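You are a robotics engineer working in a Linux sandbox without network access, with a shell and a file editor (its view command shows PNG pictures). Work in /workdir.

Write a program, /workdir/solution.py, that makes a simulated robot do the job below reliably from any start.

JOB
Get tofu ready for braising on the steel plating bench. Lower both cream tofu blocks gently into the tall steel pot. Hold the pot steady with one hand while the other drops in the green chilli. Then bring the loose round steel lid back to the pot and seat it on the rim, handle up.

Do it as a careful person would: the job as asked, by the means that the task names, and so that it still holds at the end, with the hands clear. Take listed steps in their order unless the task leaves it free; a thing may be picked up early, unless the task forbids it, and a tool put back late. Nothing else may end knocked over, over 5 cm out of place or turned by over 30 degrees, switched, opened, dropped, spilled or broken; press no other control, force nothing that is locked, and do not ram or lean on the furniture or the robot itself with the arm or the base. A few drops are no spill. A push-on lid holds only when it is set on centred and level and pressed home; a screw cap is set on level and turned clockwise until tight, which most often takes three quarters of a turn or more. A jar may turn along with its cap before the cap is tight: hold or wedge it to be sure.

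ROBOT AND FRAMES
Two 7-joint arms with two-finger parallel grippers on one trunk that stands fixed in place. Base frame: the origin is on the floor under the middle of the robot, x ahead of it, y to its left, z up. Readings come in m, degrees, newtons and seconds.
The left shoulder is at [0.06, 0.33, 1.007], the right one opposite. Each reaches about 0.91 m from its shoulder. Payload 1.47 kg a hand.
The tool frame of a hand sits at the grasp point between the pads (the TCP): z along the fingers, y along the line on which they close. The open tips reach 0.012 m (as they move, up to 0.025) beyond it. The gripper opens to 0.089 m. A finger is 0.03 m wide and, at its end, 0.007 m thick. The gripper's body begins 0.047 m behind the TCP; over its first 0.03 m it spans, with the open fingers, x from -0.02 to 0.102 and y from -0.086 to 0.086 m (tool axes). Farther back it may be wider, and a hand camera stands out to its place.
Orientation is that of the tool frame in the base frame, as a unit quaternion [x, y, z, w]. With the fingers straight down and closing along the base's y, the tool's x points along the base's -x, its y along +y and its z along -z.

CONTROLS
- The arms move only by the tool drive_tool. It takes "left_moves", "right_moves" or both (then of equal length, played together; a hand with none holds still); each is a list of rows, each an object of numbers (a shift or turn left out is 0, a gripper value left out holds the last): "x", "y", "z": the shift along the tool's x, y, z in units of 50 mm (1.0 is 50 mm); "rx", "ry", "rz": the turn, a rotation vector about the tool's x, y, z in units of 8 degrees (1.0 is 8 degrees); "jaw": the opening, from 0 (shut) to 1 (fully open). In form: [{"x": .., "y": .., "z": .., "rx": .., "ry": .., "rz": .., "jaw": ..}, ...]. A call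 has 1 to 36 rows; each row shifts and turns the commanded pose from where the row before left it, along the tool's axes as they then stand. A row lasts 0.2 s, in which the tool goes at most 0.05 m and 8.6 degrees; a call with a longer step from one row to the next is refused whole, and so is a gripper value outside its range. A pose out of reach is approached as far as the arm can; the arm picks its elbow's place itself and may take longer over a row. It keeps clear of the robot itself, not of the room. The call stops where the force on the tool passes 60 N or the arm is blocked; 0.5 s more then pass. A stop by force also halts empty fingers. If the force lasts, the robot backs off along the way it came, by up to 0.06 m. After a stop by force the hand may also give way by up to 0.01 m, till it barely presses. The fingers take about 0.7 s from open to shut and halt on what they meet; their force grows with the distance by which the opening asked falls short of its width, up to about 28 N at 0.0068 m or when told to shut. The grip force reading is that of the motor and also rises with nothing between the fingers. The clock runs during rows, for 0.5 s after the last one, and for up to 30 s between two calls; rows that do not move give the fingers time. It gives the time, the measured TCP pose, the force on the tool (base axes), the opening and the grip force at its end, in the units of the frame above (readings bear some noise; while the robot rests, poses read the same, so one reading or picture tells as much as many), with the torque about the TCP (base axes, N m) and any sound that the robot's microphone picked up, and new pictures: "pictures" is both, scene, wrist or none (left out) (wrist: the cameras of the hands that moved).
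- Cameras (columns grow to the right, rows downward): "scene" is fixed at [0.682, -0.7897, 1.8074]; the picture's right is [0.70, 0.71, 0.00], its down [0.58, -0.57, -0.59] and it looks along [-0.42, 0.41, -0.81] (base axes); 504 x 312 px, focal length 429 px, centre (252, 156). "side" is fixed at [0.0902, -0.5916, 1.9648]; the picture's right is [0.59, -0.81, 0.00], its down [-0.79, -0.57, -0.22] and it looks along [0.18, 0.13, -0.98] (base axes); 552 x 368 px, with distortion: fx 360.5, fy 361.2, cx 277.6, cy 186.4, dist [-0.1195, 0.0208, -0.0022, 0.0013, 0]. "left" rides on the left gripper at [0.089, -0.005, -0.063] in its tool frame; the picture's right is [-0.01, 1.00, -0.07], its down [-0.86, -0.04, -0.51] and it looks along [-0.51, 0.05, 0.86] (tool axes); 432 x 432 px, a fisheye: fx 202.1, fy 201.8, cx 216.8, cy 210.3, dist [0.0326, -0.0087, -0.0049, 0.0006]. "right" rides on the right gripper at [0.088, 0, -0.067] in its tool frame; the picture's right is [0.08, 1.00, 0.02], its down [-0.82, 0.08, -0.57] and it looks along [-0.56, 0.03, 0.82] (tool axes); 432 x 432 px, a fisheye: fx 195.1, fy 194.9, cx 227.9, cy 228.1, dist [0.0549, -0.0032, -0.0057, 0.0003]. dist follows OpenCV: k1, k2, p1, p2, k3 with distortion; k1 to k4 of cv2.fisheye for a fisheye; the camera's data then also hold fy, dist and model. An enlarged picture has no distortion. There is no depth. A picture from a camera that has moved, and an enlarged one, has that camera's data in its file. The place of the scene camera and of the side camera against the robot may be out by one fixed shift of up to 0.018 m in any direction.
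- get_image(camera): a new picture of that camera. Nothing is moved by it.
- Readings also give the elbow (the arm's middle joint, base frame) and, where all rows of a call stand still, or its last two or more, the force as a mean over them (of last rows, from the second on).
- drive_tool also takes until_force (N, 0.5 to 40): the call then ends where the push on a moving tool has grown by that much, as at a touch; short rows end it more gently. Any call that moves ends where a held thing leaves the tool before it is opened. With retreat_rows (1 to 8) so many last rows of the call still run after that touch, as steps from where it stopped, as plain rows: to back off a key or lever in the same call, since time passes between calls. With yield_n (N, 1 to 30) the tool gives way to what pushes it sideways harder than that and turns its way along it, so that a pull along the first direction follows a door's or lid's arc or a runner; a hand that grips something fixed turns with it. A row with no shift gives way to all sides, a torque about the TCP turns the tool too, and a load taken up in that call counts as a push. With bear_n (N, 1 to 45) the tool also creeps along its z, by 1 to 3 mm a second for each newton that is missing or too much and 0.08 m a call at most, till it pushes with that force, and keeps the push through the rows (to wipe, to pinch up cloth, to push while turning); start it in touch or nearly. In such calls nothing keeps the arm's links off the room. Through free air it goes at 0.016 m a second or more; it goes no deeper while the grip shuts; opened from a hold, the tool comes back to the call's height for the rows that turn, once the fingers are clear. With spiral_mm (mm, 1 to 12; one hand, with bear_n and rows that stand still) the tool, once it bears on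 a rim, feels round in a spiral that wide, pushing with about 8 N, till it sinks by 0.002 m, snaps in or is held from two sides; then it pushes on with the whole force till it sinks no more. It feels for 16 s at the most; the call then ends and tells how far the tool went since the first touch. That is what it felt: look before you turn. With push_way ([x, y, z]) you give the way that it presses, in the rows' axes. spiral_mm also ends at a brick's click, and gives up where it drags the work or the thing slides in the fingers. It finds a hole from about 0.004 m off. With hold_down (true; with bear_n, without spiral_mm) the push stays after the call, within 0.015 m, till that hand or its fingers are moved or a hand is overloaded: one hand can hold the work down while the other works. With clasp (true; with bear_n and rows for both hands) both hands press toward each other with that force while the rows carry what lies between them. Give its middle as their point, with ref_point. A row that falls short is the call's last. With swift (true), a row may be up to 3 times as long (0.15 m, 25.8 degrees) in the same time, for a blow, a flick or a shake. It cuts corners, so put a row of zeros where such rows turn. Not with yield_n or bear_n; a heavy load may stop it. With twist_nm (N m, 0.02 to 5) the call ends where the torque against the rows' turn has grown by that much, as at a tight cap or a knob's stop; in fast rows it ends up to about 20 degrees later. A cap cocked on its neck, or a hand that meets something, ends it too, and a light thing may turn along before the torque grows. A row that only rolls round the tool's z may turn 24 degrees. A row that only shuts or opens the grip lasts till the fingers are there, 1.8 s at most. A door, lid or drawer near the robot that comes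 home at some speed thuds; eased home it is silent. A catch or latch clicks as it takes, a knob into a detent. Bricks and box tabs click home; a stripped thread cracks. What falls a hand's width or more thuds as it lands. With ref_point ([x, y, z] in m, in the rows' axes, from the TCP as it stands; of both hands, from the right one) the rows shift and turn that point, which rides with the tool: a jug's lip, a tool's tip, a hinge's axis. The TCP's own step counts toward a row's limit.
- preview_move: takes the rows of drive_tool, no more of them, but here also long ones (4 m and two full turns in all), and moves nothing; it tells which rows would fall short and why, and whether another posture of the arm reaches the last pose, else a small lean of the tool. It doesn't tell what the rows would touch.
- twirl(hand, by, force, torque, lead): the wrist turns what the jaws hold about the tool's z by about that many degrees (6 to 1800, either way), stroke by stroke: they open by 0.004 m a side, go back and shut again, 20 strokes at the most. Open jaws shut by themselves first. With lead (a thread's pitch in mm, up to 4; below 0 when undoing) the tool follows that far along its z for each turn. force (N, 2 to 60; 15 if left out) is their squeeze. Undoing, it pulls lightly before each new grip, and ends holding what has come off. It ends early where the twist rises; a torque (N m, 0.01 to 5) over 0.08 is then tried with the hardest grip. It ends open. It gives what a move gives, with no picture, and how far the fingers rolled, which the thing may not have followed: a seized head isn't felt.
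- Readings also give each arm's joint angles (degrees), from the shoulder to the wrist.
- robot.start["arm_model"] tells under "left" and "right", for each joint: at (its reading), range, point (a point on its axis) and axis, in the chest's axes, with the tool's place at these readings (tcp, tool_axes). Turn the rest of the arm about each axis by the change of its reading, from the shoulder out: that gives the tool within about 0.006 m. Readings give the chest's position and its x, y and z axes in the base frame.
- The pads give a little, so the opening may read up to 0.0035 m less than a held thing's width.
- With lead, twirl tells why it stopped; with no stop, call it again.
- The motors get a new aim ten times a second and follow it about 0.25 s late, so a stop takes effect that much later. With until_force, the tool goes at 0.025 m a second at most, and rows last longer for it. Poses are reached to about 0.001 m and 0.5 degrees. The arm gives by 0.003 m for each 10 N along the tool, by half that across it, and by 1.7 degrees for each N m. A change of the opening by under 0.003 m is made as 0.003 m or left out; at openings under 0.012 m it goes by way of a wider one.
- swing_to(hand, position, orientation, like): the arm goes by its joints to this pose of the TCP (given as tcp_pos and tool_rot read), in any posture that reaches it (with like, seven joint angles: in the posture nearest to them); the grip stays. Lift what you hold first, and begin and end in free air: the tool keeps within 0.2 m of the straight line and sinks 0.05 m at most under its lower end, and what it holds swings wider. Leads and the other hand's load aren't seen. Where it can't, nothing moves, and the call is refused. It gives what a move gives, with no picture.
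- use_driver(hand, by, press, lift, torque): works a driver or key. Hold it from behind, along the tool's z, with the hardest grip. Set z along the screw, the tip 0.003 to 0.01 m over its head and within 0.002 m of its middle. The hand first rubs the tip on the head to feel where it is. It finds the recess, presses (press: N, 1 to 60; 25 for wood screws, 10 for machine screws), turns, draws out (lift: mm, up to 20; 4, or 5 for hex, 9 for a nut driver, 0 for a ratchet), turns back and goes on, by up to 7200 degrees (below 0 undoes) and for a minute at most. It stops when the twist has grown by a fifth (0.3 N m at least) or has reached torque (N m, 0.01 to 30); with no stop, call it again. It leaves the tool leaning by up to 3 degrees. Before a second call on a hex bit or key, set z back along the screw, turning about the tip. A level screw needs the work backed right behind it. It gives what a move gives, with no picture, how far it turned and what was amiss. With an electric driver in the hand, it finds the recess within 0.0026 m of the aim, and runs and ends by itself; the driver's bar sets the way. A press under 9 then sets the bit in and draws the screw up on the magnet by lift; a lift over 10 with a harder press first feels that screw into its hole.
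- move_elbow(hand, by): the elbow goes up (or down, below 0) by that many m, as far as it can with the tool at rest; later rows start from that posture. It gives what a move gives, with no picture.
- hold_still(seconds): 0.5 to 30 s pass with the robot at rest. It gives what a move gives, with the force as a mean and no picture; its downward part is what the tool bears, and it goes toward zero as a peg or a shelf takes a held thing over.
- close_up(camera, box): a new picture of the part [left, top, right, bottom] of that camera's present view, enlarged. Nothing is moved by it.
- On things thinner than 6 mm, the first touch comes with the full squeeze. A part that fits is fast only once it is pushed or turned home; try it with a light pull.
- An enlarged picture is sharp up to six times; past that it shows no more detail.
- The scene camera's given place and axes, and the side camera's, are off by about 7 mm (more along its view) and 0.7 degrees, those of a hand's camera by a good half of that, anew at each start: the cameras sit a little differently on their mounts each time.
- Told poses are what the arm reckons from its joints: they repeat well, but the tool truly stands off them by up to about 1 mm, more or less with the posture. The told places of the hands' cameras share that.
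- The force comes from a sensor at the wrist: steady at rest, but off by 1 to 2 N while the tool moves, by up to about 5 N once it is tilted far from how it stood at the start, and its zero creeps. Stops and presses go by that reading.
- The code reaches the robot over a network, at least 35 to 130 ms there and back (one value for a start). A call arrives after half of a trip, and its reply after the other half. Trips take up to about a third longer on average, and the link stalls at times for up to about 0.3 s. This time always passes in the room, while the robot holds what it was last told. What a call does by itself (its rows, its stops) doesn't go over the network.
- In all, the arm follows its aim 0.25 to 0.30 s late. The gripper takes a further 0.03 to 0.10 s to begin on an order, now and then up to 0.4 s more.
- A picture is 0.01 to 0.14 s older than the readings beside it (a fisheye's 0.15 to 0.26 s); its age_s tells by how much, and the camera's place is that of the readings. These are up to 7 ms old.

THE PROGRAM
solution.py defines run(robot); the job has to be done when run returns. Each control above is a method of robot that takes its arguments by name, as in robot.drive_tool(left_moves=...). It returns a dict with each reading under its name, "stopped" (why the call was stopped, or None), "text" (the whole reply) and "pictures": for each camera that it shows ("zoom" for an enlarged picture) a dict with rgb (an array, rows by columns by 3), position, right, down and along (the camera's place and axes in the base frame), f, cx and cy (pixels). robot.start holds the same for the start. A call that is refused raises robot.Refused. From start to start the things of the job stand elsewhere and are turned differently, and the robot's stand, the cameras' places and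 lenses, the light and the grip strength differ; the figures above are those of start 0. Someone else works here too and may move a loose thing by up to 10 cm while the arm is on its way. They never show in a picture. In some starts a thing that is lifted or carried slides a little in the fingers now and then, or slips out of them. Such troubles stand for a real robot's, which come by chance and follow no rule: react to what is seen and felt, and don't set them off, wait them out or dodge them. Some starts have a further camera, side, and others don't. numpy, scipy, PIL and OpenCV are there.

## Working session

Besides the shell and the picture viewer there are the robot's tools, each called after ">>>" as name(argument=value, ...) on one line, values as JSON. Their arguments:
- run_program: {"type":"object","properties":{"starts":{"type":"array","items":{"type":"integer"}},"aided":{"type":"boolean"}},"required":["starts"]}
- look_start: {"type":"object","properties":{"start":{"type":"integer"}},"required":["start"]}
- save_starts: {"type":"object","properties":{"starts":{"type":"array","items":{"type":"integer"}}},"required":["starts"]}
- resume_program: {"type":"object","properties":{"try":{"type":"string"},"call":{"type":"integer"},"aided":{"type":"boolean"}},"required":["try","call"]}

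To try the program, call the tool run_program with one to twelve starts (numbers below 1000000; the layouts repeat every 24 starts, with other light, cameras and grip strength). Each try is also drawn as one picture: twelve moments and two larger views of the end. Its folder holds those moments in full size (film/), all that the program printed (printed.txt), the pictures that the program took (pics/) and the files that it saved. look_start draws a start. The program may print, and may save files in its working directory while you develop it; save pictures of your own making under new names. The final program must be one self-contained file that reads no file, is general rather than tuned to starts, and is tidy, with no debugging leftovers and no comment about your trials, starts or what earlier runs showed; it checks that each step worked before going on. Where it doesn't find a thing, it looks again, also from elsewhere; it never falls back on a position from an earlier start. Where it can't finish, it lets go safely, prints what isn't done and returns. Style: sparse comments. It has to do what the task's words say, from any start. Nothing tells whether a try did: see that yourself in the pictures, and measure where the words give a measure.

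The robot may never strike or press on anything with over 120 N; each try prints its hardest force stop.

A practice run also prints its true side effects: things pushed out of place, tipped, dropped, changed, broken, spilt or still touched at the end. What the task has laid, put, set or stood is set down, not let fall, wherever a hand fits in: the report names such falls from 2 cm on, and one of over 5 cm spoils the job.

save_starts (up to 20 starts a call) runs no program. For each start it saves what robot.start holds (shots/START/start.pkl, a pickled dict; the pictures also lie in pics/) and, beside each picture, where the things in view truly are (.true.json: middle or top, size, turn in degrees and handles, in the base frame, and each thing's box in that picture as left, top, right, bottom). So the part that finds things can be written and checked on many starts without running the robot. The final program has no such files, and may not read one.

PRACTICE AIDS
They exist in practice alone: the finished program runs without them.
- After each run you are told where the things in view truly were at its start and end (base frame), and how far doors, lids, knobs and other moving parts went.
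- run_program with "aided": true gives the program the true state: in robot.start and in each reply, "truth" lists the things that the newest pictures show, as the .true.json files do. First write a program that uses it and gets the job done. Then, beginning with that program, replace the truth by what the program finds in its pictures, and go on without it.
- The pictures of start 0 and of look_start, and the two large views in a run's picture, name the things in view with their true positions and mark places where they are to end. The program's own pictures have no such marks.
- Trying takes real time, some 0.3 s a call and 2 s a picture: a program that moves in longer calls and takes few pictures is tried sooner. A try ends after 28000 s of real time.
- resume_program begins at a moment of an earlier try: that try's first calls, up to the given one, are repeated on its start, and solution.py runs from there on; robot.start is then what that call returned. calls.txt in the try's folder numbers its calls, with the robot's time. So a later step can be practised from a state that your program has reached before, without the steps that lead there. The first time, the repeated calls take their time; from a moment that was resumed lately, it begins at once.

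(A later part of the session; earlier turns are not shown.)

```bash
cd /workdir && cat src/70_grips.py src/72_tongs.py src/74_tofu.py
```

```text
# ---------------------------------------------------------------- picking and placing

@dataclass
class Grip:
    cost: float
    pose: np.ndarray
    width: float
    opening: float


def fingertips(tips, R, width):
    return frame(tips - tip_reach(width) * R[..., 2], R)


def low_tips(tilt, roll=0.0, opening=0.0):
    """The height of the fingertips' middle at which their lowest corner just clears the bench."""
    return 0.003 + 0.016 * np.abs(np.sin(np.radians(tilt))) + (opening / 2 + 0.007) * np.abs(np.sin(np.radians(roll)))


def grips(arm, thing, poses, cost, width, slacks=(0.014, 0.007)):
    """The grips that fit, the best first. The poses are in the thing's frame."""
    poses, obstacles = thing.pose @ poses, arm.obstacles(thing)

    def with_slack(slack):
        found = ranked(cost + 80 * (slacks[0] - slack), lambda some: arm.penalty(poses[some], width + slack, obstacles))
        return (Grip(total, poses[k], width, width + slack) for total, k in found)

    return heapq.merge(*map(with_slack, slacks), key=lambda grip: grip.cost)


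def first(options, what):
    for option in options:
        return option
    raise Trouble(f"there is no room to {what}")


def pick(room, thing, grip, gaps=(0.0,)):
    """Takes hold of a thing after a last look. The fingers try each of the gaps until the grip is firm."""
    arm = room.near
    arm.travel(raised(grip.pose, 0.06), grip.opening)
    wide, zoom = room.snap(grip.pose[:3, 3], 0.09)
    if not room.agrees(thing, [zoom], 0.6) or room.glance(wide, thing):
        raise Trouble(f"the {thing.NAME} or something near it has moved")
    arm.move(raised(grip.pose, 0.035))
    if arm.feel(grip.pose, 4) and arm.miss(grip.pose) > 0.005:
        raise Trouble(f"the fingers met something above the {thing.NAME}")
    for gap in gaps:
        arm.jaw(max(gap + 0.004, arm.gap), gap)
        if arm.read("finger_force") > 3.5:
            break
    if not arm.grips_something():
        arm.jaw(grip.opening)
        raise Trouble(f"the fingers missed the {thing.NAME}")
    arm.take(thing)
    arm.origin = grip


def lift(arm):
    arm.move(raised(arm.pose, 0.045), 0.012)
    arm.check_grip()


def let_go(arm, opening, rise=0.06):
    arm.leave()
    arm.jaw(opening)
    arm.move(raised(arm.pose, rise), 0.02)


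def set_down(arm, pose, opening, force=1.5):
    arm.travel(raised(pose, 0.04))
    arm.check_grip()
    arm.feel(raised(pose, -0.008), force)
    let_go(arm, opening)


def clear_hands(room):
    """Takes the far hand away, and puts back what the near one holds."""
    near, far = room.near, room.far
    with contextlib.suppress(Trouble):
        if far.miss(far.rest) > 0.01:
            far.withdraw(0.045)
    with contextlib.suppress(Trouble):
        if near.held:
            set_down(near, near.origin.pose, near.origin.opening)
    with contextlib.suppress(Trouble):
        if not near.held and near.pose[2, 3] < room.height + 0.22:
            let_go(near, near.gap + 0.004, room.height + 0.23 - near.pose[2, 3])


@contextlib.contextmanager
def recovering(room):
    try:
        yield
    except Lost:
        raise
    except Trouble as trouble:
        print(f"Trying again, since {trouble}.")
        clear_hands(room)


def hover_over_pot(room, plan, height):
    """Brings the load over the planned pose, that far above the rim, looking until the pot is surely below."""
    arm, pot = room.near, room.pot
    for _ in range(4):
        pose, before = plan(), pot.foot
        hover = raised(pose, pot.rim[2] + height - carried(pose, arm.load)[:, 2].min())
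        arm.travel(hover)
        arm.check_grip()
        if not room.spot(pot, room.snap(pot.rim, 0.2), 0.13):
            room.locate(pot)
        elif norm(pot.foot - before) < 0.012:
            arm.move(frame(pot.foot - before) @ hover)
            return frame(pot.foot - before) @ pose
    raise Trouble("the pot keeps moving")


def contents(room):
    """How much of the pot's floor looks cream and how much green, in square centimetres."""
    room.locate(room.pot)
    return 0, 0


# ---------------------------------------------------------------- a block that is caught on the tongs

def skewer(tongs, block):
    """Of the arm that lies deepest in the block: how deep, its side, and where along it the block begins."""
    x = np.arange(0.05, Tongs.LENGTH, 0.002)
    depths = {side: -block.distance(tongs.place(Tongs.arm(x, side))) for side in (1, -1)}
    side = max(depths, key=lambda s: depths[s].max())
    deepest = depths[side].max()
    return deepest, side, x[np.argmax(depths[side] > min(deepest, 0) - 0.002)]


def tongs_grips(room, side, entry):
    x, tilt = choices(np.arange(0.095, min(entry - 0.02, 0.2), 0.006), [0, 10, 20, 30, 40])
    R = pointing_down(azimuth(Tongs.arm(0, side) - Tongs.arm(1, side)), tilt)
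    poses = fingertips(Tongs.arm(x, side) * [1, 1, 0] + np.outer(low_tips(tilt), UP), R, 0.004)
    return grips(room.near, room.tongs, poses, 10 * np.abs(x - 0.155) + np.abs(tilt - 10) / 40, 0.004, (0.018, 0.010))


def nudge_tongs(room, block):
    """Swings the tongs' tips a little away from a block that only touches them."""
    tongs, arm = room.tongs, room.near
    _, side, entry = skewer(tongs, block)
    away = np.sign(Tongs.arm(entry, side)[1] - tongs.local(block.foot)[1])
    grip = first(tongs_grips(room, side, entry), "take the tongs")
    swung = tongs.pose @ frame(R=turn(away * 0.12 * UP)) @ inv(tongs.pose) @ grip.pose
    pick(room, tongs, grip)
    arm.move(raised(swung, 0.002), 0.004)
    let_go(arm, grip.opening)


def hinge_grips():
    """Poses in the tongs' frame that clamp both arms from the side, just ahead of the hinge."""
    way, up = choices([-90, -75, -60, -45, 45, 60, 75, 90], [1, -1])
    z, y = heading(way), np.outer(up, UP)
    return fingertips([0.05, 0, Tongs.MIDDLE] + 0.02 * z, np.stack([np.cross(y, z), y, z], -1), 0.018)


def plan_strip(room, block, grip, side):
    """Where to hold the tongs, tips down over a free place, so that both hands can work on them.

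    Gives the cost, the near hand's pose there and past the tip, and the far hand's pose.
    """
    near, far, tongs = room.near, room.far, room.tongs
    hold = inv(tongs.pose) @ grip.pose
    tip, along = Tongs.arm(Tongs.LENGTH, side), unit(Tongs.arm(1, side) - Tongs.arm(0, side))
    past = frame(along * (Tongs.LENGTH + 0.02 - hold[0, 3])) @ hold
    load = tongs.local(np.vstack([tongs.body(), block.body()]))
    clamps = hinge_grips()
    apart = ArmShape(hold, 0.02, []).distance(carried(clamps, hand_points(0.04))).min(1)
    clamps, crowding = clamps[apart > 0.002], tight(apart[apart > 0.002], 0.002, 0.02)

    pitched = frame(R=turn(np.outer(np.radians([16, 22]), [0, 1, 0]))) @ frame(-tip)
    pitched[:, 2, 3] += np.maximum(0.024, 0.003 - carried(pitched, load)[..., 2].min(1))
    spots = room.spots(block.foot, 0.35, 0.04, [block, tongs])
    k, yaw, pitch = choices(np.arange(len(spots)), tongs.yaw + np.arange(-120, 121, 15), [0, 1])
    poses = frame(spots[k], turn(np.outer(np.radians(yaw), UP))) @ pitched[pitch]
    ends = poses @ past
    ends[:, 2, 3] += np.maximum(room.height + 0.004 - carried(ends, hand_points(0.01)[:60])[..., 2].min(1), 0)
    landing = room.free(spots[k] + 0.065 * heading(yaw), [block])
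    stretch = norm(poses[:, :3, 3] - far.chain.shoulder)
    cost = (tight(landing, 0.05, 0.08) + tight(0.9 - stretch, 0, 0.25) + norm(spots[k] - block.foot)
            + np.abs(yaw - tongs.yaw) / 300 + 0.1 * pitch + 0.7 * (room.bench.room(spots[k] - 0.17 * heading(yaw)) == 0))
    fixed = [thing for thing in room.things() if thing not in (block, tongs)]

    def clamp_costs(some, obstacles):
        options = (poses[some, None] @ clamps).reshape(-1, 4, 4)
        reach = norm(options[:, :3, 3] - 0.247 * options[:, :3, 2] - far.chain.shoulder)
        costs = in_turn(lambda i: np.where(reach[i] < 0.7, 0, np.inf),
                        lambda i: far.penalty(options[i], 0.04, obstacles, 0.02))(np.arange(len(options)))
        return costs.reshape(len(some), -1) + crowding

    found = ranked(cost, in_turn(lambda some: near.penalty(ends[some], 0.03, fixed),
                                 lambda some: near.penalty(poses[some] @ hold, 0.03, fixed, load=carried(inv(hold), load)),
                                 lambda some: clamp_costs(some, fixed).min(1, initial=np.inf)), 60)
    plans = []
    for total, best in itertools.islice(found, 12):
        shapes = [near.shape(poses[best] @ hold, 0.02), near.shape(ends[best], 0.02)]
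        costs = clamp_costs([best], fixed + shapes)[0]
        if np.isfinite(costs.min()):
            plans.append((total + costs.min(), poses[best] @ hold, ends[best], poses[best] @ clamps[costs.argmin()]))
        if len(plans) == 3:
            break
    return min(plans, key=lambda plan: plan[0], default=None)


def push_off(arm, hold, end):
    """Runs the fingers along the tongs' arm and over its tip, then takes the arm again where they were."""
    arm.jaw(0.010)
    for _ in range(4):
        with contextlib.suppress(Trouble):
            if arm.miss(end) > 0.004:
                arm.move(end, 0.006)
    arm.jaw(0.036)
    for way_back in ([hold], [raised(end, 0.04), raised(hold, 0.04), raised(hold, -0.008)], [raised(hold, -0.02)]):
        with contextlib.suppress(Trouble):
            if not any(arm.feel(pose, 4) for pose in way_back):
                arm.jaw(0.0)
                if arm.grips_something():
                    return True
                arm.jaw(0.036)
    return False


def strip(room, block, home):
    """Slides a block off the tongs' arm while the other hand holds the hinge, and puts the tongs back."""
    near, far, tongs = room.near, room.far, room.tongs
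    _, side, entry = skewer(tongs, block)
    plans = ((grip, plan_strip(room, block, grip, side)) for grip in itertools.islice(tongs_grips(room, side, entry), 3))
    grip, (_, hold, end, clamp) = first(((grip, plan) for grip, plan in plans if plan), "free the block from the tongs")
    back = replace(grip, pose=home @ inv(tongs.pose) @ grip.pose)

    pick(room, tongs, grip)
    alone = near.held, near.load, back
    near.take(tongs, block)
    lift(near)
    near.travel(raised(hold, 0.035), step=0.015)
    near.move(hold, 0.006)
    near.check_grip()
    far.travel(clamp @ frame(-0.06 * UP), 0.055)
    far.feel(clamp, 5)
    far.jaw(0.0)
    if not far.grips_something():
        raise Trouble("the fingers missed the tongs' hinge")
    near.leave()
    block.foot = at_height(end[:3, 3] - 0.05 * end[:3, 0], room.height)
    if not push_off(near, hold, end):
        far.feel(raised(clamp, -0.05), 6)
        raise Trouble("the fingers missed the tongs")
    near.held, near.load, near.origin = alone
    far.withdraw(0.055)
    lift(near)
    set_down(near, back.pose, back.opening, 3)


def restore_tongs(room, home):
    tongs = room.tongs
    for _ in range(4):
        with recovering(room):
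            room.locate(tongs)
            if norm(tongs.body() - carried(home, tongs.local(tongs.body()))).mean() < 0.03:
                return
            options = heapq.merge(*[tongs_grips(room, side, Tongs.LENGTH) for side in (1, -1)], key=lambda grip: grip.cost)
            grip = first(options, "take the tongs")
            back = home @ inv(tongs.pose) @ grip.pose
            pick(room, tongs, grip)
            lift(room.near)
            set_down(room.near, back, grip.opening, 3)
    print("The tongs aren't back in their place.")


# ---------------------------------------------------------------- the tofu

SQUEEZES = np.arange(0.0045, 0.013, 0.0015)
POT_TILT, POT_OFFSET = 10, 0.022


def tipping_grips(block):
    """Slanted grips on a flat block's width, from which it can be turned onto its end."""
    yaw, tilt, ahead = choices([0, 180], [50, 45, 55, 40, -30, -22], [0.002, -0.007, 0.011])
    tips = (np.sign(tilt) * ahead)[:, None] * heading(yaw) + np.outer(low_tips(tilt), UP)
    width = block.size[1] * block.scale
    return fingertips(tips, pointing_down(yaw, tilt), width), 30 * np.abs(ahead - 0.002) + 0.4 * (tilt < 0), width


def plain_grips(block, lengthwise):
    yaw, tilt, roll, ahead = choices([90 * lengthwise, 180 + 90 * lengthwise], [0, 15, 30, -15], [0, 10, -10],
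                                     [0, 0.01, -0.01, 0.02, -0.02])
    width = block.size[0 if lengthwise else 1] * block.scale
    tips = ahead[:, None] * heading(yaw) + np.outer(low_tips(tilt, roll, width + 0.014), UP)
    cost = 40 * np.abs(ahead) + np.abs(tilt) / 100 + np.abs(roll) / 15 + 0.2 * lengthwise
    return fingertips(tips, pointing_down(yaw, tilt, roll), width), cost, width


def top_grips(block):
    """Grips on the top of an upright block's thin sides."""
    yaw = np.array([0, 180])
    width = block.size[1] * block.scale
    tips = -0.006 * (block.size == Block.ON_END) * heading(yaw) + (block.size[2] * block.scale - 0.019) * UP
    return fingertips(tips, pointing_down(yaw, POT_TILT), width), np.zeros(2), width


def plan_place(room, block, grip, size):
    """The best place to put the block down in that attitude, such that its next grip fits there."""
    arm, obstacles = room.near, room.near.obstacles(block)
    hold = inv(block.pose) @ grip.pose
    if size != block.size:
        upright = turn(np.pi / 2 * UP) @ turn([0, np.copysign(np.pi / 2, hold[0, 2]), 0])
        hold = frame(size[2] * block.scale / 2 * UP, upright) @ frame(-block.size[2] * block.scale / 2 * UP) @ hold
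    after = replace(block, size=size)
    nexts, next_costs, width = tipping_grips(after) if size == Block.FLAT else top_grips(after)
    nexts = nexts[next_costs == 0][::2] if size == Block.FLAT else nexts
    spots = room.spots(block.foot, 0.35, 0.05, [block])
    k, yaw = choices(np.arange(len(spots)), np.arange(0, 360, 15))
    stands = frame(spots[k], turn(np.outer(np.radians(yaw), UP)))
    poses = stands @ hold
    cost = (2 * norm(spots[k] - block.foot) + tight(room.free(spots[k], [block]), 0.05, 0.08)
            + np.abs(wrap(azimuth(poses[:, :3, 1]) - azimuth(grip.pose[:3, 1]))) / 300)
    found = ranked(cost, in_turn(
        lambda some: arm.penalty(poses[some], grip.opening, obstacles),
        lambda some: np.min([arm.penalty(stands[some] @ pose, width + 0.014, obstacles) for pose in nexts], axis=0)))
    for total, best in found:
        return grip.cost + total, grip, poses[best], replace(after, foot=spots[k[best]], yaw=yaw[best])
    return None


def rearrange(room, block, reluctance):
    """Stands a flat block on its end or, where the hand has no room for that, moves it to a better place."""
    arm, plans = room.near, []
    flat = block.size == Block.FLAT
    if flat:
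        for grip in itertools.islice(grips(arm, block, *tipping_grips(block)), 4):
            plans += filter(None, [plan_place(room, block, grip, Block.ON_END)])
            if plans and plans[-1][0] < grip.cost + 1:
                break
    if not plans or min(plan[0] for plan in plans) > reluctance:
        families = [plain_grips(block, False), plain_grips(block, True)]
        options = heapq.merge(*[grips(arm, block, *family) for family in families], key=lambda grip: grip.cost)
        moves = filter(None, (plan_place(room, block, grip, block.size) for grip in itertools.islice(options, 3)))
        plans += [(cost + reluctance - 1, *rest) for cost, *rest in itertools.islice(moves, 1)]
    _, grip, pose, after = first(sorted(plans, key=lambda plan: plan[0]), "take the tofu")
    pick(room, block, grip, grip.width - SQUEEZES)
    lift(arm)
    set_down(arm, pose, grip.opening, 1.5)
    vars(block).update(vars(after))


def lower(room, block, taken):
    """Lowers an upright block onto the pot's floor, away from the places already taken."""
    arm, pot = room.near, room.pot
    grip = first(grips(arm, block, *top_grips(block)), "take the tofu")
    pick(room, block, grip, grip.width - SQUEEZES)
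    lift(arm)
    blocked = []

    def plan():
        yaw = np.arange(0, 360, 10)
        poses = frame(pot.rim + POT_OFFSET * heading(yaw), pointing_down(yaw, POT_TILT))
        poses[:, 2, 3] += pot.foot[2] + Pot.FLOOR - carried(poses[0], arm.load)[:, 2].min()
        cost = arm.penalty(poses, arm.gap, arm.obstacles(pot), 0.2)
        for place in taken:
            cost = cost + tight(np.abs(wrap(yaw - azimuth(place) - pot.yaw)), 110, 200)
        for way in blocked:
            cost = cost + (np.abs(wrap(yaw - way)) < 15)
        return poses[np.argmin(cost if taken else cost + np.minimum(np.roll(cost, 18), 2))]

    for attempt in range(3):
        pose = hover_over_pot(room, plan, 0.025)
        hover = arm.pose
        arm.feel(raised(pose, -0.008), 1.5)
        arm.check_grip()
        if arm.pose[2, 3] < pose[2, 3] + 0.018 or attempt == 2:
            break
        blocked.append(azimuth(pose[:3, 0]))
        arm.move(hover, 0.02)
    if arm.pose[2, 3] > pot.rim[2] - 0.02:
        raise Trouble("the tofu doesn't go into the pot")
    let_go(arm, grip.width + 0.004, pot.rim[2] + 0.06 - arm.pose[2, 3])


def tofu_into_pot(room):
    tongs, home = room.tongs, None
    taken, nudged, moves = [], [], collections.Counter()
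    for _ in range(24):
        block = max(room.blocks, key=lambda b: tongs.distance(b.middle) if tongs else 0)
        with recovering(room):
            views = room.locate(block)
            if tongs and tongs.distance(block.middle) < 0.1 and not room.spot(tongs, views, 0.06):
                room.locate(tongs)
            depth = skewer(tongs, block)[0] if tongs else -1
            if depth > -0.005:
                home = tongs.pose if home is None else home
                if depth < 0.005 and block not in nudged:
                    nudged.append(block)
                    nudge_tongs(room, block)
                else:
                    strip(room, block, home)
            elif block.size == Block.FLAT:
                moves[block] += 1
                rearrange(room, block, 1.0 + moves[block])
            else:
                lower(room, block, taken)
                contents(room)
                taken.append(room.pot.local(block.foot))
                room.blocks.remove(block)
        if not room.blocks:
            return home is None or restore_tongs(room, home)
    raise Trouble("every try went wrong")
```

```bash
cd /workdir && cat src/76_chilli.py src/78_lid.py src/90_run.py; cat dev/hooks.py dev/mock.py dev/m.sh dev/build.sh dev/ed.py
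```

```text
# ---------------------------------------------------------------- the chilli

def chilli_grips(chilli):
    way, tilt, roll, along = choices([0, 180], [10, 25, 40, -5, -20], [0, 10, -10, 20, -20], np.arange(-0.02, 0.041, 0.01))
    width = 2 * Chilli.RADIUS * chilli.scale
    tips = xyz(along, 0, low_tips(tilt, roll, width + 0.01) - 0.001)
    cost = 25 * np.abs(along - 0.01) + np.abs(tilt - 5) / 50 + np.abs(roll) / 15
    return fingertips(tips, pointing_down(way, tilt, roll), width), cost, width


def handle_grips():
    """Poses in the pot's frame that pinch the wire of either handle, and what each costs."""
    x, y, z = Pot.EAR
    wires = np.array([(x, 0, 0), (x, 0.018, 0), (x, -0.018, 0), (0.102, y, 90), (0.102, -y, -90)])
    k, side, slope, skew, flip = choices(np.arange(len(wires)), [0, 180], np.radians([0, 15, 30, 45, 60]),
                                         np.radians([0, 20, -20, 40, -40, 60, -60]), [1, -1])
    out, along = heading(wires[k, 2]), heading(wires[k, 2] + 90)
    c, s = np.cos(slope)[:, None], np.sin(slope)[:, None]
    fingers = np.sin(skew)[:, None] * along - np.cos(skew)[:, None] * (c * out + s * UP)
    closing = flip[:, None] * (c * UP - s * out)
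    poses = fingertips(xyz(wires[k, 0], wires[k, 1], z) + 0.013 * fingers,
                       np.stack([np.cross(closing, fingers), closing, fingers], -1), 0.01)
    return frame(R=turn(np.outer(np.radians(side), UP))) @ poses, 0.1 * k + slope / 4 + np.abs(skew) / 2


def drop_poses(room, pot):
    """Poses with the chilli in the middle of the pot and as deep as the hand fits, the best first."""
    arm = room.near
    yaw, tilt, depth = choices(np.arange(0, 360, 20), [0, 10, 20], np.arange(0.04, 0.091, 0.01))
    R = pointing_down(yaw, tilt)
    middle = (arm.load.min(0) + arm.load.max(0)) / 2
    poses = frame(pot.rim - np.outer(depth, UP) - R @ middle, R)
    walls, obstacles = [OpenPot(**vars(pot))], arm.obstacles(room.pot)
    found = ranked(30 * (0.09 - depth), in_turn(
        lambda some: tight(arm.hand_room(poses[some], 0.028, walls, arm.load), 0.002, 0.006),
        lambda some: arm.penalty(poses[some], 0.028, obstacles, 0.12)))
    return (poses[k] for _, k in found)


def plan_hold(room, pot):
    """The cost and pose of the far hand's best grip on a handle that leaves the near arm its room."""
    near, far = room.near, room.far
    poses, cost = handle_grips()
    poses[:, :3, 3] += (pot.scale - 1) * poses[:, :3, 3]
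    poses = pot.pose @ poses
    obstacles = [thing for thing in room.things() if thing is not room.pot] + [OpenPot(**vars(pot))]
    away = azimuth(pot.foot - near.chain.shoulder)
    obstacles += [near.shape(frame(pot.rim + z * UP, pointing_down(away, 10)), 0.02) for z in (-0.06, 0.06)]
    found = ranked(cost, in_turn(lambda some: far.penalty(poses[some], 0.03, obstacles, 0),
                                 lambda some: far.penalty(poses[some] @ frame(-0.06 * UP), 0.03, obstacles) / 2))
    return [(total, poses[k]) for total, k in itertools.islice(found, 4)]


def hold_pot(room):
    """Grips a handle with the far hand, while the near hand waits beside the pot and watches it."""
    far, pot = room.far, room.pot
    for _ in range(3):
        room.locate(pot, azimuth(far.chain.shoulder - pot.foot) - 40 * far.chain.outward)
        _, pose = first(plan_hold(room, pot), "hold the pot")
        far.travel(pose @ frame(-0.06 * UP), 0.03)
        if room.agrees(pot, room.snap(pot.rim, 0.17)[1:], 0.7):
            blocked = far.feel(pose, 3) and far.miss(pose) > 0.008
            far.jaw(0.03 * blocked)
            if blocked or not far.grips_something():
                raise Trouble("the fingers missed the pot's handle")
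            return
        far.withdraw(0.03)
    raise Trouble("the pot keeps moving")


def chilli_into_pot(room):
    near, far, pot, chilli = room.near, room.far, room.pot, room.chilli
    for _ in range(6):
        with recovering(room):
            room.locate(chilli)
            grip = first(grips(near, chilli, *chilli_grips(chilli), (0.016, 0.008)), "take the chilli")
            pick(room, chilli, grip, np.arange(grip.width + 0.002, 0.004, -0.0007))
            lift(near)
            hold_pot(room)
            pose = first(drop_poses(room, pot), "reach into the pot")
            near.travel(raised(pose, pot.rim[2] + 0.025 - carried(pose, near.load)[:, 2].min()))
            near.feel(pose, 2)
            if carried(near.pose, near.load)[:, 2].max() > pot.rim[2] - 0.01 or not far.grips_something():
                raise Trouble("the chilli doesn't go into the held pot")
            let_go(near, 0.028, pot.rim[2] + 0.06 - near.pose[2, 3])
            far.withdraw(0.03)
            contents(room)
            room.chilli = None
            return
    raise Trouble("every try went wrong")


# ---------------------------------------------------------------- the lid

def lid_grips(lid):
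    way, tilt, roll, along = choices([0, 180], [0, 15, 30, -15], [0, 12, -12], [0, 0.012, -0.012])
    R = pointing_down(way, tilt, roll)
    tips = xyz(along, 0, Lid.BAR_HEIGHT * lid.scale) + 0.016 * R[..., 2]
    return fingertips(tips, R, 0.009), 40 * np.abs(along) + np.abs(tilt) / 60 + np.abs(roll) / 20, 0.009


def seat_lid(room):
    """Lowers the held lid onto the rim, with the camera over a handle to see that the pot is still there."""
    arm, pot, lid = room.near, room.pot, room.lid
    for _ in range(3):
        yaw = np.arange(0, 360, 10)
        poses = frame(pot.rim, turn(np.outer(np.radians(yaw), UP))) @ inv(arm.held[lid])
        cost = np.abs(wrap(azimuth(poses[:, :3, 0]) - pot.yaw, 180)) / 40
        pose = poses[np.argmin(cost + arm.penalty(poses, 0.03, arm.obstacles()))]
        arm.travel(raised(pose, 0.03))
        arm.check_grip()
        views = room.snap(pot.rim + 0.08 * pose[:3, 0], 0.2)
        if room.agrees(pot, views, 0.5):
            arm.feel(raised(pose, -0.008), 4)
            let_go(arm, 0.03)
            lid.foot = pot.rim
            return
        room.locate(pot)
    raise Trouble("the pot keeps moving")


def lid_onto_pot(room):
    arm, pot, lid = room.near, room.pot, room.lid
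    for _ in range(7):
        with recovering(room):
            room.locate(lid)
            if norm(lid.foot - pot.rim) < 0.005:
                return
            pick(room, lid, first(grips(arm, lid, *lid_grips(lid), (0.02, 0.012)), "take the lid"))
            lift(arm)
            seat_lid(room)
    raise Trouble("every try went wrong")


def run(robot):
    room = Room(robot)
    steps = [("both tofu blocks into the pot", tofu_into_pot),
             ("the chilli into the held pot", chilli_into_pot),
             ("the lid onto the pot", lid_onto_pot)]
    try:
        room.survey()
        while steps:
            steps[0][1](room)
            steps.pop(0)
    except (Trouble, robot.Refused) as trouble:
        print(f"Stopped, since {trouble}. Not done: {'; '.join(name for name, _ in steps)}.")
    clear_hands(room)
    with contextlib.suppress(Trouble):
        room.near.park()

# ---- dev hooks
import pickle, sys, time, traceback
LOG = open("log.txt", "w", buffering=1)
REC = dict(follows=[], snaps=[])
def log(*a): print(*a, file=LOG)
np.set_printoptions(precision=4, suppress=True, linewidth=200)
def _wrap(owner, name, before=None, after=None):
    f = owner[name] if isinstance(owner, dict) else getattr(owner, name)
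    def g(*a, **k):
        x = before(*a, **k) if before else None
        r = f(*a, **k)
        if after: after(r, x, *a, **k)
        return r
    if isinstance(owner, dict): owner[name] = g
    else: setattr(owner, name, g)
def _where(): return '/'.join(f.name for f in traceback.extract_stack()[:-2] if len(f.name) > 1 and f.name[0] not in '_<' and f.name != 'follow').split('run/')[-1].split('/', 1)[-1]
N = [0]
def _call(r, x, room, control, **k):
    N[0] += 1; REC['room'] = room
    h = k.get('hand') or ('left' if 'left_moves' in k else 'right' if 'right_moves' in k else None)
    if 'truth' in r and control == 'get_image':
        log('   truth', [(t['name'].split()[-1], t['centre'], t.get('top_z') or t.get('yaw')) for t in r['truth'] if t['name'] in ('tofu block', 'soup pot', 'tongs', 'chilli', 'pot lid')])
    if h:
        log('%d %.0fs %s %s%s F%s g%.1f/%.1f q%s %s' % (N[0], r['clock'], _where(), h[0], [round(v, 4) for v in r[h + '_tcp_pos']], r[h + '_ft_force'], 1000 * r[h + '_finger_gap'], r[h + '_finger_force'],
            [int(v) for v in r[h + '_joint angles']], (r['stopped'] or '').split('): ')[-1].split(';')[0].replace('the force on the tool changed by as much as was asked', 'TOUCH')))
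_wrap(Room, 'call', None, _call)
_wrap(Arm, 'follow', lambda s, *a, **k: s.read('joint angles'), lambda r, q, s, path, *a, **k: r or REC['follows'].append((s.name, q, np.array(path), s.read('joint angles'))))
def _snap(r, x, room, *a):
    log('   snap', len(REC['snaps']), _where())
    REC['snaps'].append(dict(where=_where(), tool=room.near.pose, gap=room.near.gap, load=room.near.load, mount=room.mount, height=room.height, truth=room.latest.get('truth'),
        things=[(type(t).__name__, dict(vars(t))) for t in room.things() + list(room.near.held) if isinstance(t, Thing)],
        pics=[dict(rgb=v.rgb, model=v.model, dist=v.dist, f=v.f[0], fy=v.f[1], cx=v.c[0] + .5, cy=v.c[1] + .5, position=v.told[0], right=v.told[1][:, 0], down=v.told[1][:, 1], along=v.told[1][:, 2]) for v in r]))
_wrap(Room, 'snap', None, _snap)
def _s(t, s): return '%s y%.0f%s =%.2f' % (t.foot, t.yaw, ' h%.0f' % (1000 * t.size[2]) if isinstance(t, Block) else '', s)
_wrap(globals(), 'find', None, lambda r, x, t, *a, **k: 'rise' in k or log('   find', t.NAME, ' | '.join(_s(*p) for p in r[:3])))
_wrap(globals(), 'fit', None, lambda r, x, t, *a, **k: _where().split('/')[-1] in ('find', 'pot_guesses', 'glance') or log('   fit', t.NAME, _s(*r), 'd', (1000 * (r[0].foot - t.foot)).round(1), 's%.3f' % r[0].scale))
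_wrap(globals(), 'calibrate', None, lambda r, *a: log('   mount', (r * [1000, 1000, 1000, 57, 57, 57]).round(2)))
_wrap(globals(), 'skewer', None, lambda r, *a: log('   skewer', np.array(r)))
_wrap(Arm, 'route', None, lambda r, *a: r is None and log('   NOROUTE'))
_run = run
def run(robot):
    try:
        _run(robot)
    except BaseException:
        log(traceback.format_exc()[-900:]); print(traceback.format_exc().splitlines()[-1])
    finally:
        room = REC.pop('room', None); REC['start'] = {k: v for k, v in robot.start.items() if k != 'pictures'}
        if room and room.bench: REC['bench'] = {k: v.astype('f4') if isinstance(v, np.ndarray) else v for k, v in vars(room.bench).items()}
        pickle.dump(REC, open('rec.pkl', 'wb')); log('cpu', time.process_time())
import os; os.environ['OMP_NUM_THREADS']=os.environ['OPENBLAS_NUM_THREADS']='1'
import common
from common import *
import traceback
class Mock:
    class Refused(Exception): pass
    def __init__(s,start):
        s.start=start; s.st=dict(start); s.ch={h:Chain(start,h) for h in('left','right')}; s.rows=0
    def pose(s,h): return frame(s.st[h+'_tcp_pos'],Rotation.from_quat(s.st[h+'_tool_rot']).as_matrix())
    def set(s,h,T):
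        q,m=s.ch[h].solve(T[None])
        if m[0]>0.003: say('!UNREACH %s %.3f'%(h,m[0]))
        s.st[h+'_tcp_pos']=T[:3,3]; s.st[h+'_tool_rot']=Rotation.from_matrix(T[:3,:3]).as_quat(); s.st[h+'_joint angles']=np.degrees(q[0])
    def drive_tool(s,left_moves=None,right_moves=None,**k):
        h='left' if left_moves else 'right'; T=s.pose(h)
        for r in left_moves or right_moves:
            g=lambda *a:np.array([r.get(x,0.) for x in a]); s.rows+=1
            assert norm(g('x','y','z'))<=1 and norm(g('rx','ry','rz'))*8<=8.6
            T=T@frame(g('x','y','z')*.05,turn(np.radians(8*g('rx','ry','rz'))))
            if 'jaw' in r: s.st[h+'_finger_gap']=max(r['jaw']*.089,0.008); s.st[h+'_finger_force']=4
        s.set(h,T); return dict(s.st,stopped=None)
    def swing_to(s,hand,position,orientation,like):
        say('sw'); s.set(hand,frame(position,Rotation.from_quat(orientation).as_matrix())); return s.st
    def hold_still(s,seconds): return s.st
OUT=[]
def say(x): OUT.append(x)
def world(n):
    w=pickle.load(open(f'/workdir/cache/world{n%24}.pkl','rb')); room=Room(Mock(w['start']))
    room.pot,room.lid,room.chilli,room.tongs=Pot(**w['pot']),Lid(**w['lid']),Chilli(**w['chilli']),Tongs(**w['tongs'])
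    room.blocks=[Block(**b) for b in w['blocks'][:2]]; room.bench=Bench.__new__(Bench); vars(room.bench).update(w['bench']); room.height=room.bench.height
    for t in room.things()[1:]: t.foot=at_height(t.foot,room.height)
    room.near,room.far=sorted((room.near,room.far),key=lambda a:norm(a.chain.shoulder-room.pot.foot))
    if n>=24:
        rng=np.random.default_rng(n); t=[room.pot,room.chilli,room.lid,min(room.blocks,key=lambda b:norm(b.foot-room.pot.foot))][(n//24-1)%4]; f=t.foot
        for _ in range(100):
            t.foot=f+rng.uniform(.05,.1)*heading(rng.uniform(0,360))
            if room.free(t.body()*[1,1,0]+room.height*UP,[t]).min()>0.008 or (t is room.pot and room.free(t.foot[None],[t])[0]>0.09): break
        else: t.foot=f
        say('%s%s'%(t.NAME,(t.foot-f)[:2].round(2)))
    room.far.park(); room.near.swing(next(room.lookouts(room.pot.foot,0.46,0,15))); del OUT[-2:]
    return room
Room.snap=lambda s,*a:[None,None]
Room.spot=lambda s,*a,**k:True
Room.glance=lambda s,*a:None
common.print=lambda x:say('!'+x[20:])
common.fit=lambda t,*a,**k:(t,9)
def trace(name,show=lambda a,r:''):
    if not hasattr(common,name): return
    f=getattr(common,name)
    def g(*a,**k):
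        t=time.time(); r=f(*a,**k); say(name.replace('plan_','')[:5]+show(a,r)+('[%ds]'%(time.time()-t) if time.time()-t>6 else '')); return r
    setattr(common,name,g)
trace('plan_strip',lambda a,r:'(none)' if r is None else '(%.1f %s y%d t%d)'%(r[0],r[1][:2,3].round(2),azimuth(r[1][:3,0]),np.degrees(np.arcsin(r[1][2,0]))))
trace('plan_place',lambda a,r:('F' if a[3]==Block.FLAT else 'E')+('-' if r is None else '%.1f'%r[0]))
trace('nudge_tongs'); trace('lower'); trace('plan_hold',lambda a,r:'-' if not r else '%.1f'%r[0][0]); trace('slide_pot')
_p=common.pick
def p(room,thing,grip,*a,**k): say('<%s %.1f>'%(thing.NAME[:3],grip.cost)); return _p(room,thing,grip,*a,**k)
common.pick=p
_r=Arm.route
def r(s,goal,gap,obs,step):
    path=_r(s,goal,gap,obs,step)
    if path is None:
        P=np.stack([s.pose,goal]); q,m=s.chain.solve(P)
        say('\n  NOROUTE %s->%s q%s miss%s hand%s arm%s\n'%(P[0,:3,3].round(2),P[1,:3,3].round(2),np.degrees(q).astype(int).tolist(),m.round(3),s.hand_room(P,gap,obs,s.load).round(3),s.arm_room(q,obs).round(3)))
    return path
Arm.route=r
if __name__=='__main__':
    for n in map(int,sys.argv[2:]):
        OUT.clear(); room=world(n); t=time.time()
        try:
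            if 't' in sys.argv[1]: common.tofu_into_pot(room)
            room.blocks=[]
            if 'c' in sys.argv[1]: common.chilli_into_pot(room)
            room.chilli=None
            if 'l' in sys.argv[1]: common.lid_onto_pot(room)
        except Trouble as e: say('FAIL %s @%s'%(e,[f.name+':%d'%f.lineno for f in traceback.extract_tb(e.__traceback__) if len(f.name)>1][2:]))
        print(n,' '.join(OUT),'| %ds %drows'%(time.time()-t,room.robot.rows),flush=True)
cd /workdir/dev; k=$1; shift; A=(); B=(); i=0; for n in "$@"; do if (( i++ % 2 )); then B+=($n); else A+=($n); fi; done
python3 mock.py $k ${A[@]} > /tmp/a.txt 2>&1 & python3 mock.py $k ${B[@]} > /tmp/b.txt 2>&1; wait; cat /tmp/a.txt /tmp/b.txt | grep -v "^trouble" | sort -s -n -k1,1
cd /workdir; cat src/*.py > solution.py
for f in "$@"; do cat dev/$f.py >> solution.py; done
python3 -m py_compile solution.py
def sub(f, a, b, n=1):
    s=open(f).read(); assert a in s, (f, a); open(f,'w').write(s.replace(a,b,n))
def between(f, a, b, new):
    s=open(f).read(); i=s.index(a); j=s.index(b,i) if b else len(s); open(f,'w').write(s[:i]+new+s[j:])
```

```bash
cd /workdir && bash dev/build.sh hooks && wc -l solution.py
```

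```text
1816 solution.py
```

>>> run_program(starts=[7,11,14,15,18,20], aided=true)

```text
start 7: the program ran to its end; ended at 292 s after 148 calls; force stops 0; side effects: none; picture: runs/031_start7/film.png
truly, at the start (base frame, m): tofu block middle [0.542, -0.369, 0.842]; soup pot middle [0.334, -0.494, 0.917], turned 123.0 degrees; tofu block middle [0.641, -0.286, 0.842]; chilli middle [0.598, -0.373, 0.837], turned 133.0 degrees; pot lid middle [0.09, -0.712, 0.847], turned -46.0 degrees
truly, at the end (base frame, m): tofu block middle [0.35, -0.467, 0.867]; soup pot middle [0.334, -0.494, 0.917], turned 123.0 degrees; tofu block middle [0.617, -0.257, 0.861]; chilli middle [0.598, -0.373, 0.837], turned 133.0 degrees; pot lid middle [0.09, -0.712, 0.847], turned -46.0 degrees
truly, parts that move: induction plate heat dial turns from 210 (shut) to 0 (open) degrees: 210 at the start, 210 to 210 on the way, 210 at the end
Trying again, since the right arm found no way.
Trying again, since the right arm found no way.
Trying again, since the right arm found no way.
Trying again, since the right arm found no way.
Trying again, since the right arm found no way.
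Trying again, since the right arm found no way.
Trying again, since the right arm found no way.
Trying again, since the right arm found no way.
Trying again, since the right arm found no way.
Trying again, since the right arm found no way.
Trying again, since the right arm found no way.
Trying again, since the right arm found no way.
Trying again, since the right arm found no way.
Trying again, since the right arm found no way.
Trying again, since the right arm found no way.
Trying again, since the right arm found no way.
Trying again, since the right arm found no way.
Trying again, since the right arm found no way.
Trying again, since the right arm found no way.
Trying again, since the right arm found no way.
Stopped, since every try went wrong. Not done: both tofu blocks into the pot; the chilli into the held pot; the lid onto the pot.

start 11: the program ran to its end; ended at 404 s after 222 calls; force stops 0; side effects: none; picture: runs/031_start11/film.png
truly, at the start (base frame, m): tofu block middle [0.403, 0.486, 0.832]; soup pot middle [0.568, 0.412, 0.907], turned 22.0 degrees; tofu block middle [0.32, 0.586, 0.832]; chilli middle [0.216, 0.6, 0.827], turned -34.0 degrees; pot lid middle [0.72, -0.048, 0.837], turned -79.0 degrees
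truly, at the end (base frame, m): tofu block middle [0.587, 0.445, 0.857]; soup pot middle [0.568, 0.413, 0.907], turned 22.0 degrees; tofu block middle [0.551, 0.384, 0.857]; chilli middle [0.596, 0.391, 0.829], turned -133.0 degrees; pot lid middle [0.566, 0.411, 1.017], turned 20.0 degrees
truly, parts that move: induction plate heat dial turns from 210 (shut) to 0 (open) degrees: 210 at the start, 210 to 210 on the way, 210 at the end; rice cooker lid latch turns from 0 (shut) to 20 (open) degrees: -0 at the start, -0 to -0 on the way, -0 at the end

start 14: the program ran to its end; ended at 529 s after 277 calls; force stops 0; side effects: none; picture: runs/031_start14/film.png
truly, at the start (base frame, m): tofu block middle [0.565, -0.299, 0.827]; soup pot middle [0.385, -0.393, 0.902], turned -111.0 degrees; tofu block middle [0.648, -0.2, 0.829]; chilli middle [0.588, -0.092, 0.822], turned -142.0 degrees; pot lid middle [0.12, -0.682, 0.832], turned 57.0 degrees
truly, at the end (base frame, m): tofu block middle [0.389, -0.36, 0.853]; soup pot middle [0.385, -0.393, 0.902], turned -111.0 degrees; tofu block middle [0.379, -0.427, 0.852]; chilli middle [0.383, -0.389, 0.825], turned 168.0 degrees; pot lid middle [0.386, -0.394, 1.012], turned 70.0 degrees
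truly, parts that move: induction plate heat dial turns from 210 (shut) to 0 (open) degrees: 210 at the start, 210 to 210 on the way, 210 at the end; microwave time dial turns from 0 (shut) to 330 (open) degrees: 0.2 at the start, 0.2 to 0.2 on the way, 0.2 at the end; rice cooker lid latch turns from 0 (shut) to 20 (open) degrees: -0 at the start, -0 to -0 on the way, -0 at the end

start 15: the program ran to its end; ended at 111 s after 58 calls; force stops 0; side effects: none; picture: runs/031_start15/film.png
truly, at the start (base frame, m): tofu block middle [0.532, -0.344, 0.83]; soup pot middle [0.464, -0.538, 0.905], turned 147.0 degrees; tofu block middle [0.624, -0.252, 0.83]; chilli middle [0.535, -0.226, 0.825], turned 175.0 degrees; pot lid middle [0.003, -0.708, 0.835], turned 132.0 degrees
truly, at the end (base frame, m): tofu block middle [0.532, -0.344, 0.83]; soup pot middle [0.464, -0.538, 0.905], turned 147.0 degrees; tofu block middle [0.624, -0.252, 0.83]; chilli middle [0.535, -0.226, 0.825], turned 175.0 degrees; pot lid middle [0.003, -0.708, 0.835], turned 132.0 degrees
truly, parts that move: induction plate heat dial turns from 210 (shut) to 0 (open) degrees: 210 at the start, 210 to 210 on the way, 210 at the end; rice cooker lid turns from 0 (shut) to 88 (open) degrees: -0 at the start, -0 to -0 on the way, -0 at the end; rice cooker lid latch turns from 0 (shut) to 20 (open) degrees: -0 at the start, -0 to -0 on the way, -0 at the end; fan switch turns from 0 (shut) to 34 (open) degrees: -0 at the start, -0 to -0 on the way, -0 at the end
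Stopped, since a lid is nowhere to be seen. Not done: both tofu blocks into the pot; the chilli into the held pot; the lid onto the pot.

start 18: the program ran to its end; ended at 493 s after 273 calls; force stops 0; side effects: chilli broken; picture: runs/031_start18/film.png
truly, at the start (base frame, m): tofu block middle [0.531, -0.388, 0.826]; soup pot middle [0.434, -0.552, 0.901], turned 139.0 degrees; tofu block middle [0.621, -0.294, 0.827]; chilli middle [0.574, -0.16, 0.821], turned 47.0 degrees; pot lid middle [0.192, -0.633, 0.831], turned 160.0 degrees
truly, at the end (base frame, m): tofu block middle [0.465, -0.542, 0.851]; soup pot middle [0.434, -0.552, 0.901], turned 139.0 degrees; tofu block middle [0.401, -0.563, 0.852]; chilli middle [0.576, -0.162, 0.818], turned 52.0 degrees; pot lid middle [0.192, -0.633, 0.831], turned 160.0 degrees
truly, parts that move: induction plate heat dial turns from 210 (shut) to 0 (open) degrees: 210 at the start, 210 to 210 on the way, 210 at the end
Trying again, since the tongs or something near it has moved.
Trying again, since the left arm found no way.
Trying again, since the tofu block or something near it has moved.
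Trying again, since the right arm found no way.
Trying again, since the right arm found no way.
Trying again, since the right arm found no way.
Trying again, since the right arm found no way.
The tongs aren't back in their place.
Trying again, since the chilli or something near it has moved.
Trying again, since the chilli or something near it has moved.
Trying again, since the chilli or something near it has moved.
Trying again, since the chilli or something near it has moved.
Trying again, since the chilli or something near it has moved.
Trying again, since the right hand lost what it held.
Stopped, since every try went wrong. Not done: the chilli into the held pot; the lid onto the pot.

start 20: the program ran to its end; ended at 431 s after 229 calls; force stops 0; side effects: none; picture: runs/031_start20/film.png
truly, at the start (base frame, m): tofu block middle [0.471, -0.379, 0.837]; soup pot middle [0.305, -0.457, 0.912], turned -141.0 degrees; tofu block middle [0.558, -0.283, 0.837]; chilli middle [0.442, -0.274, 0.832], turned -164.0 degrees; pot lid middle [0.047, -0.764, 0.842], turned 33.0 degrees
truly, at the end (base frame, m): tofu block middle [0.323, -0.427, 0.862]; soup pot middle [0.306, -0.456, 0.912], turned -141.0 degrees; tofu block middle [0.289, -0.487, 0.862]; chilli middle [0.305, -0.461, 0.835], turned -34.0 degrees; pot lid middle [0.304, -0.458, 1.022], turned -140.0 degrees
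truly, parts that move: induction plate heat dial turns from 210 (shut) to 0 (open) degrees: 210 at the start, 210 to 210 on the way, 210 at the end
Trying again, since the tofu block or something near it has moved.
```

View /workdir/runs/031_start14/film.png

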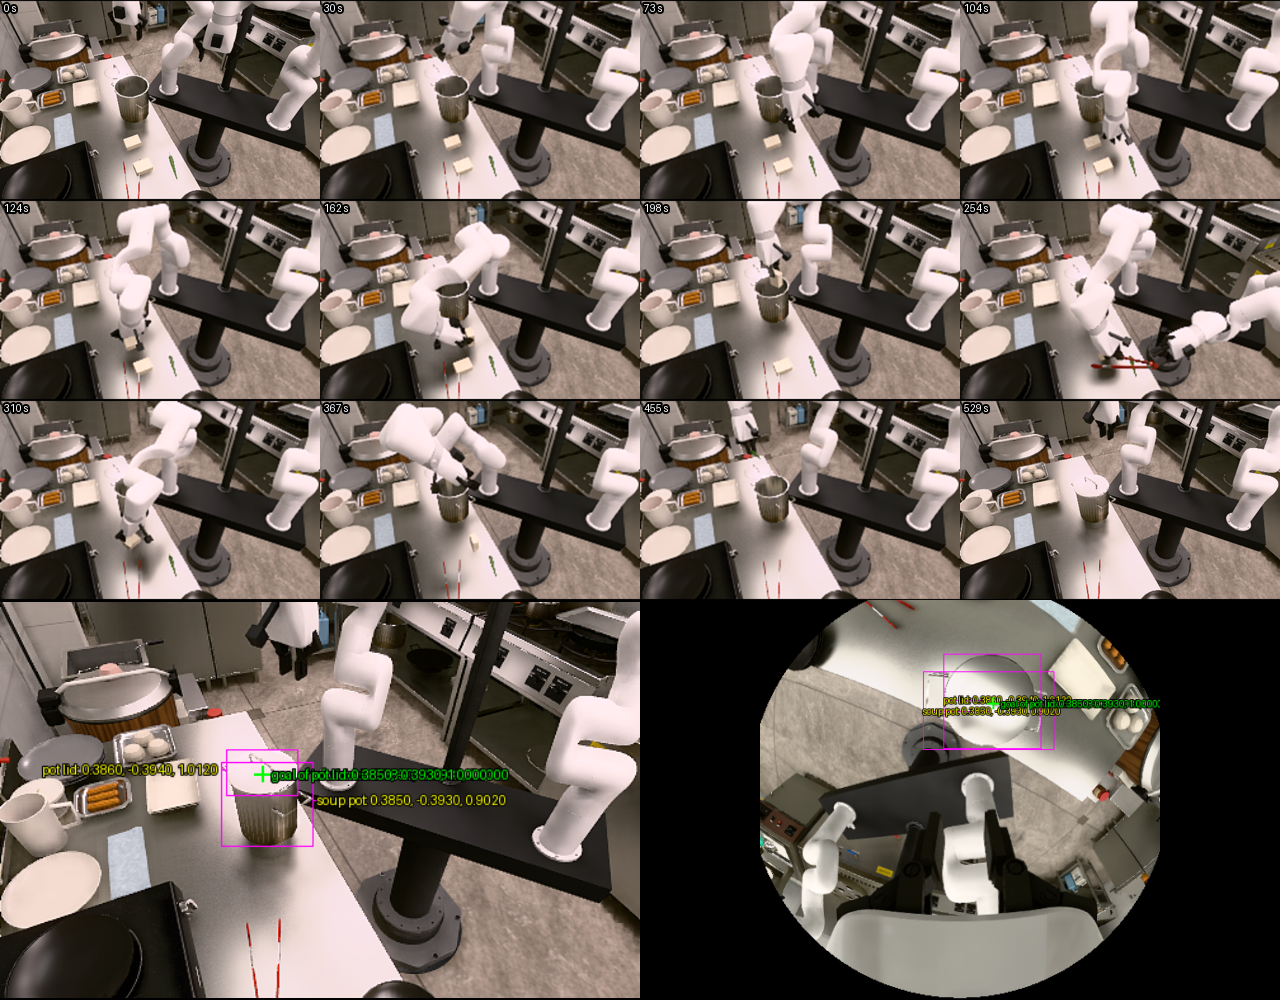

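```bash
cd /workdir; grep -n "chilli_into" runs/031_start18/log.txt | cut -c1-190 | tail -45
```

```text
(no output)
```

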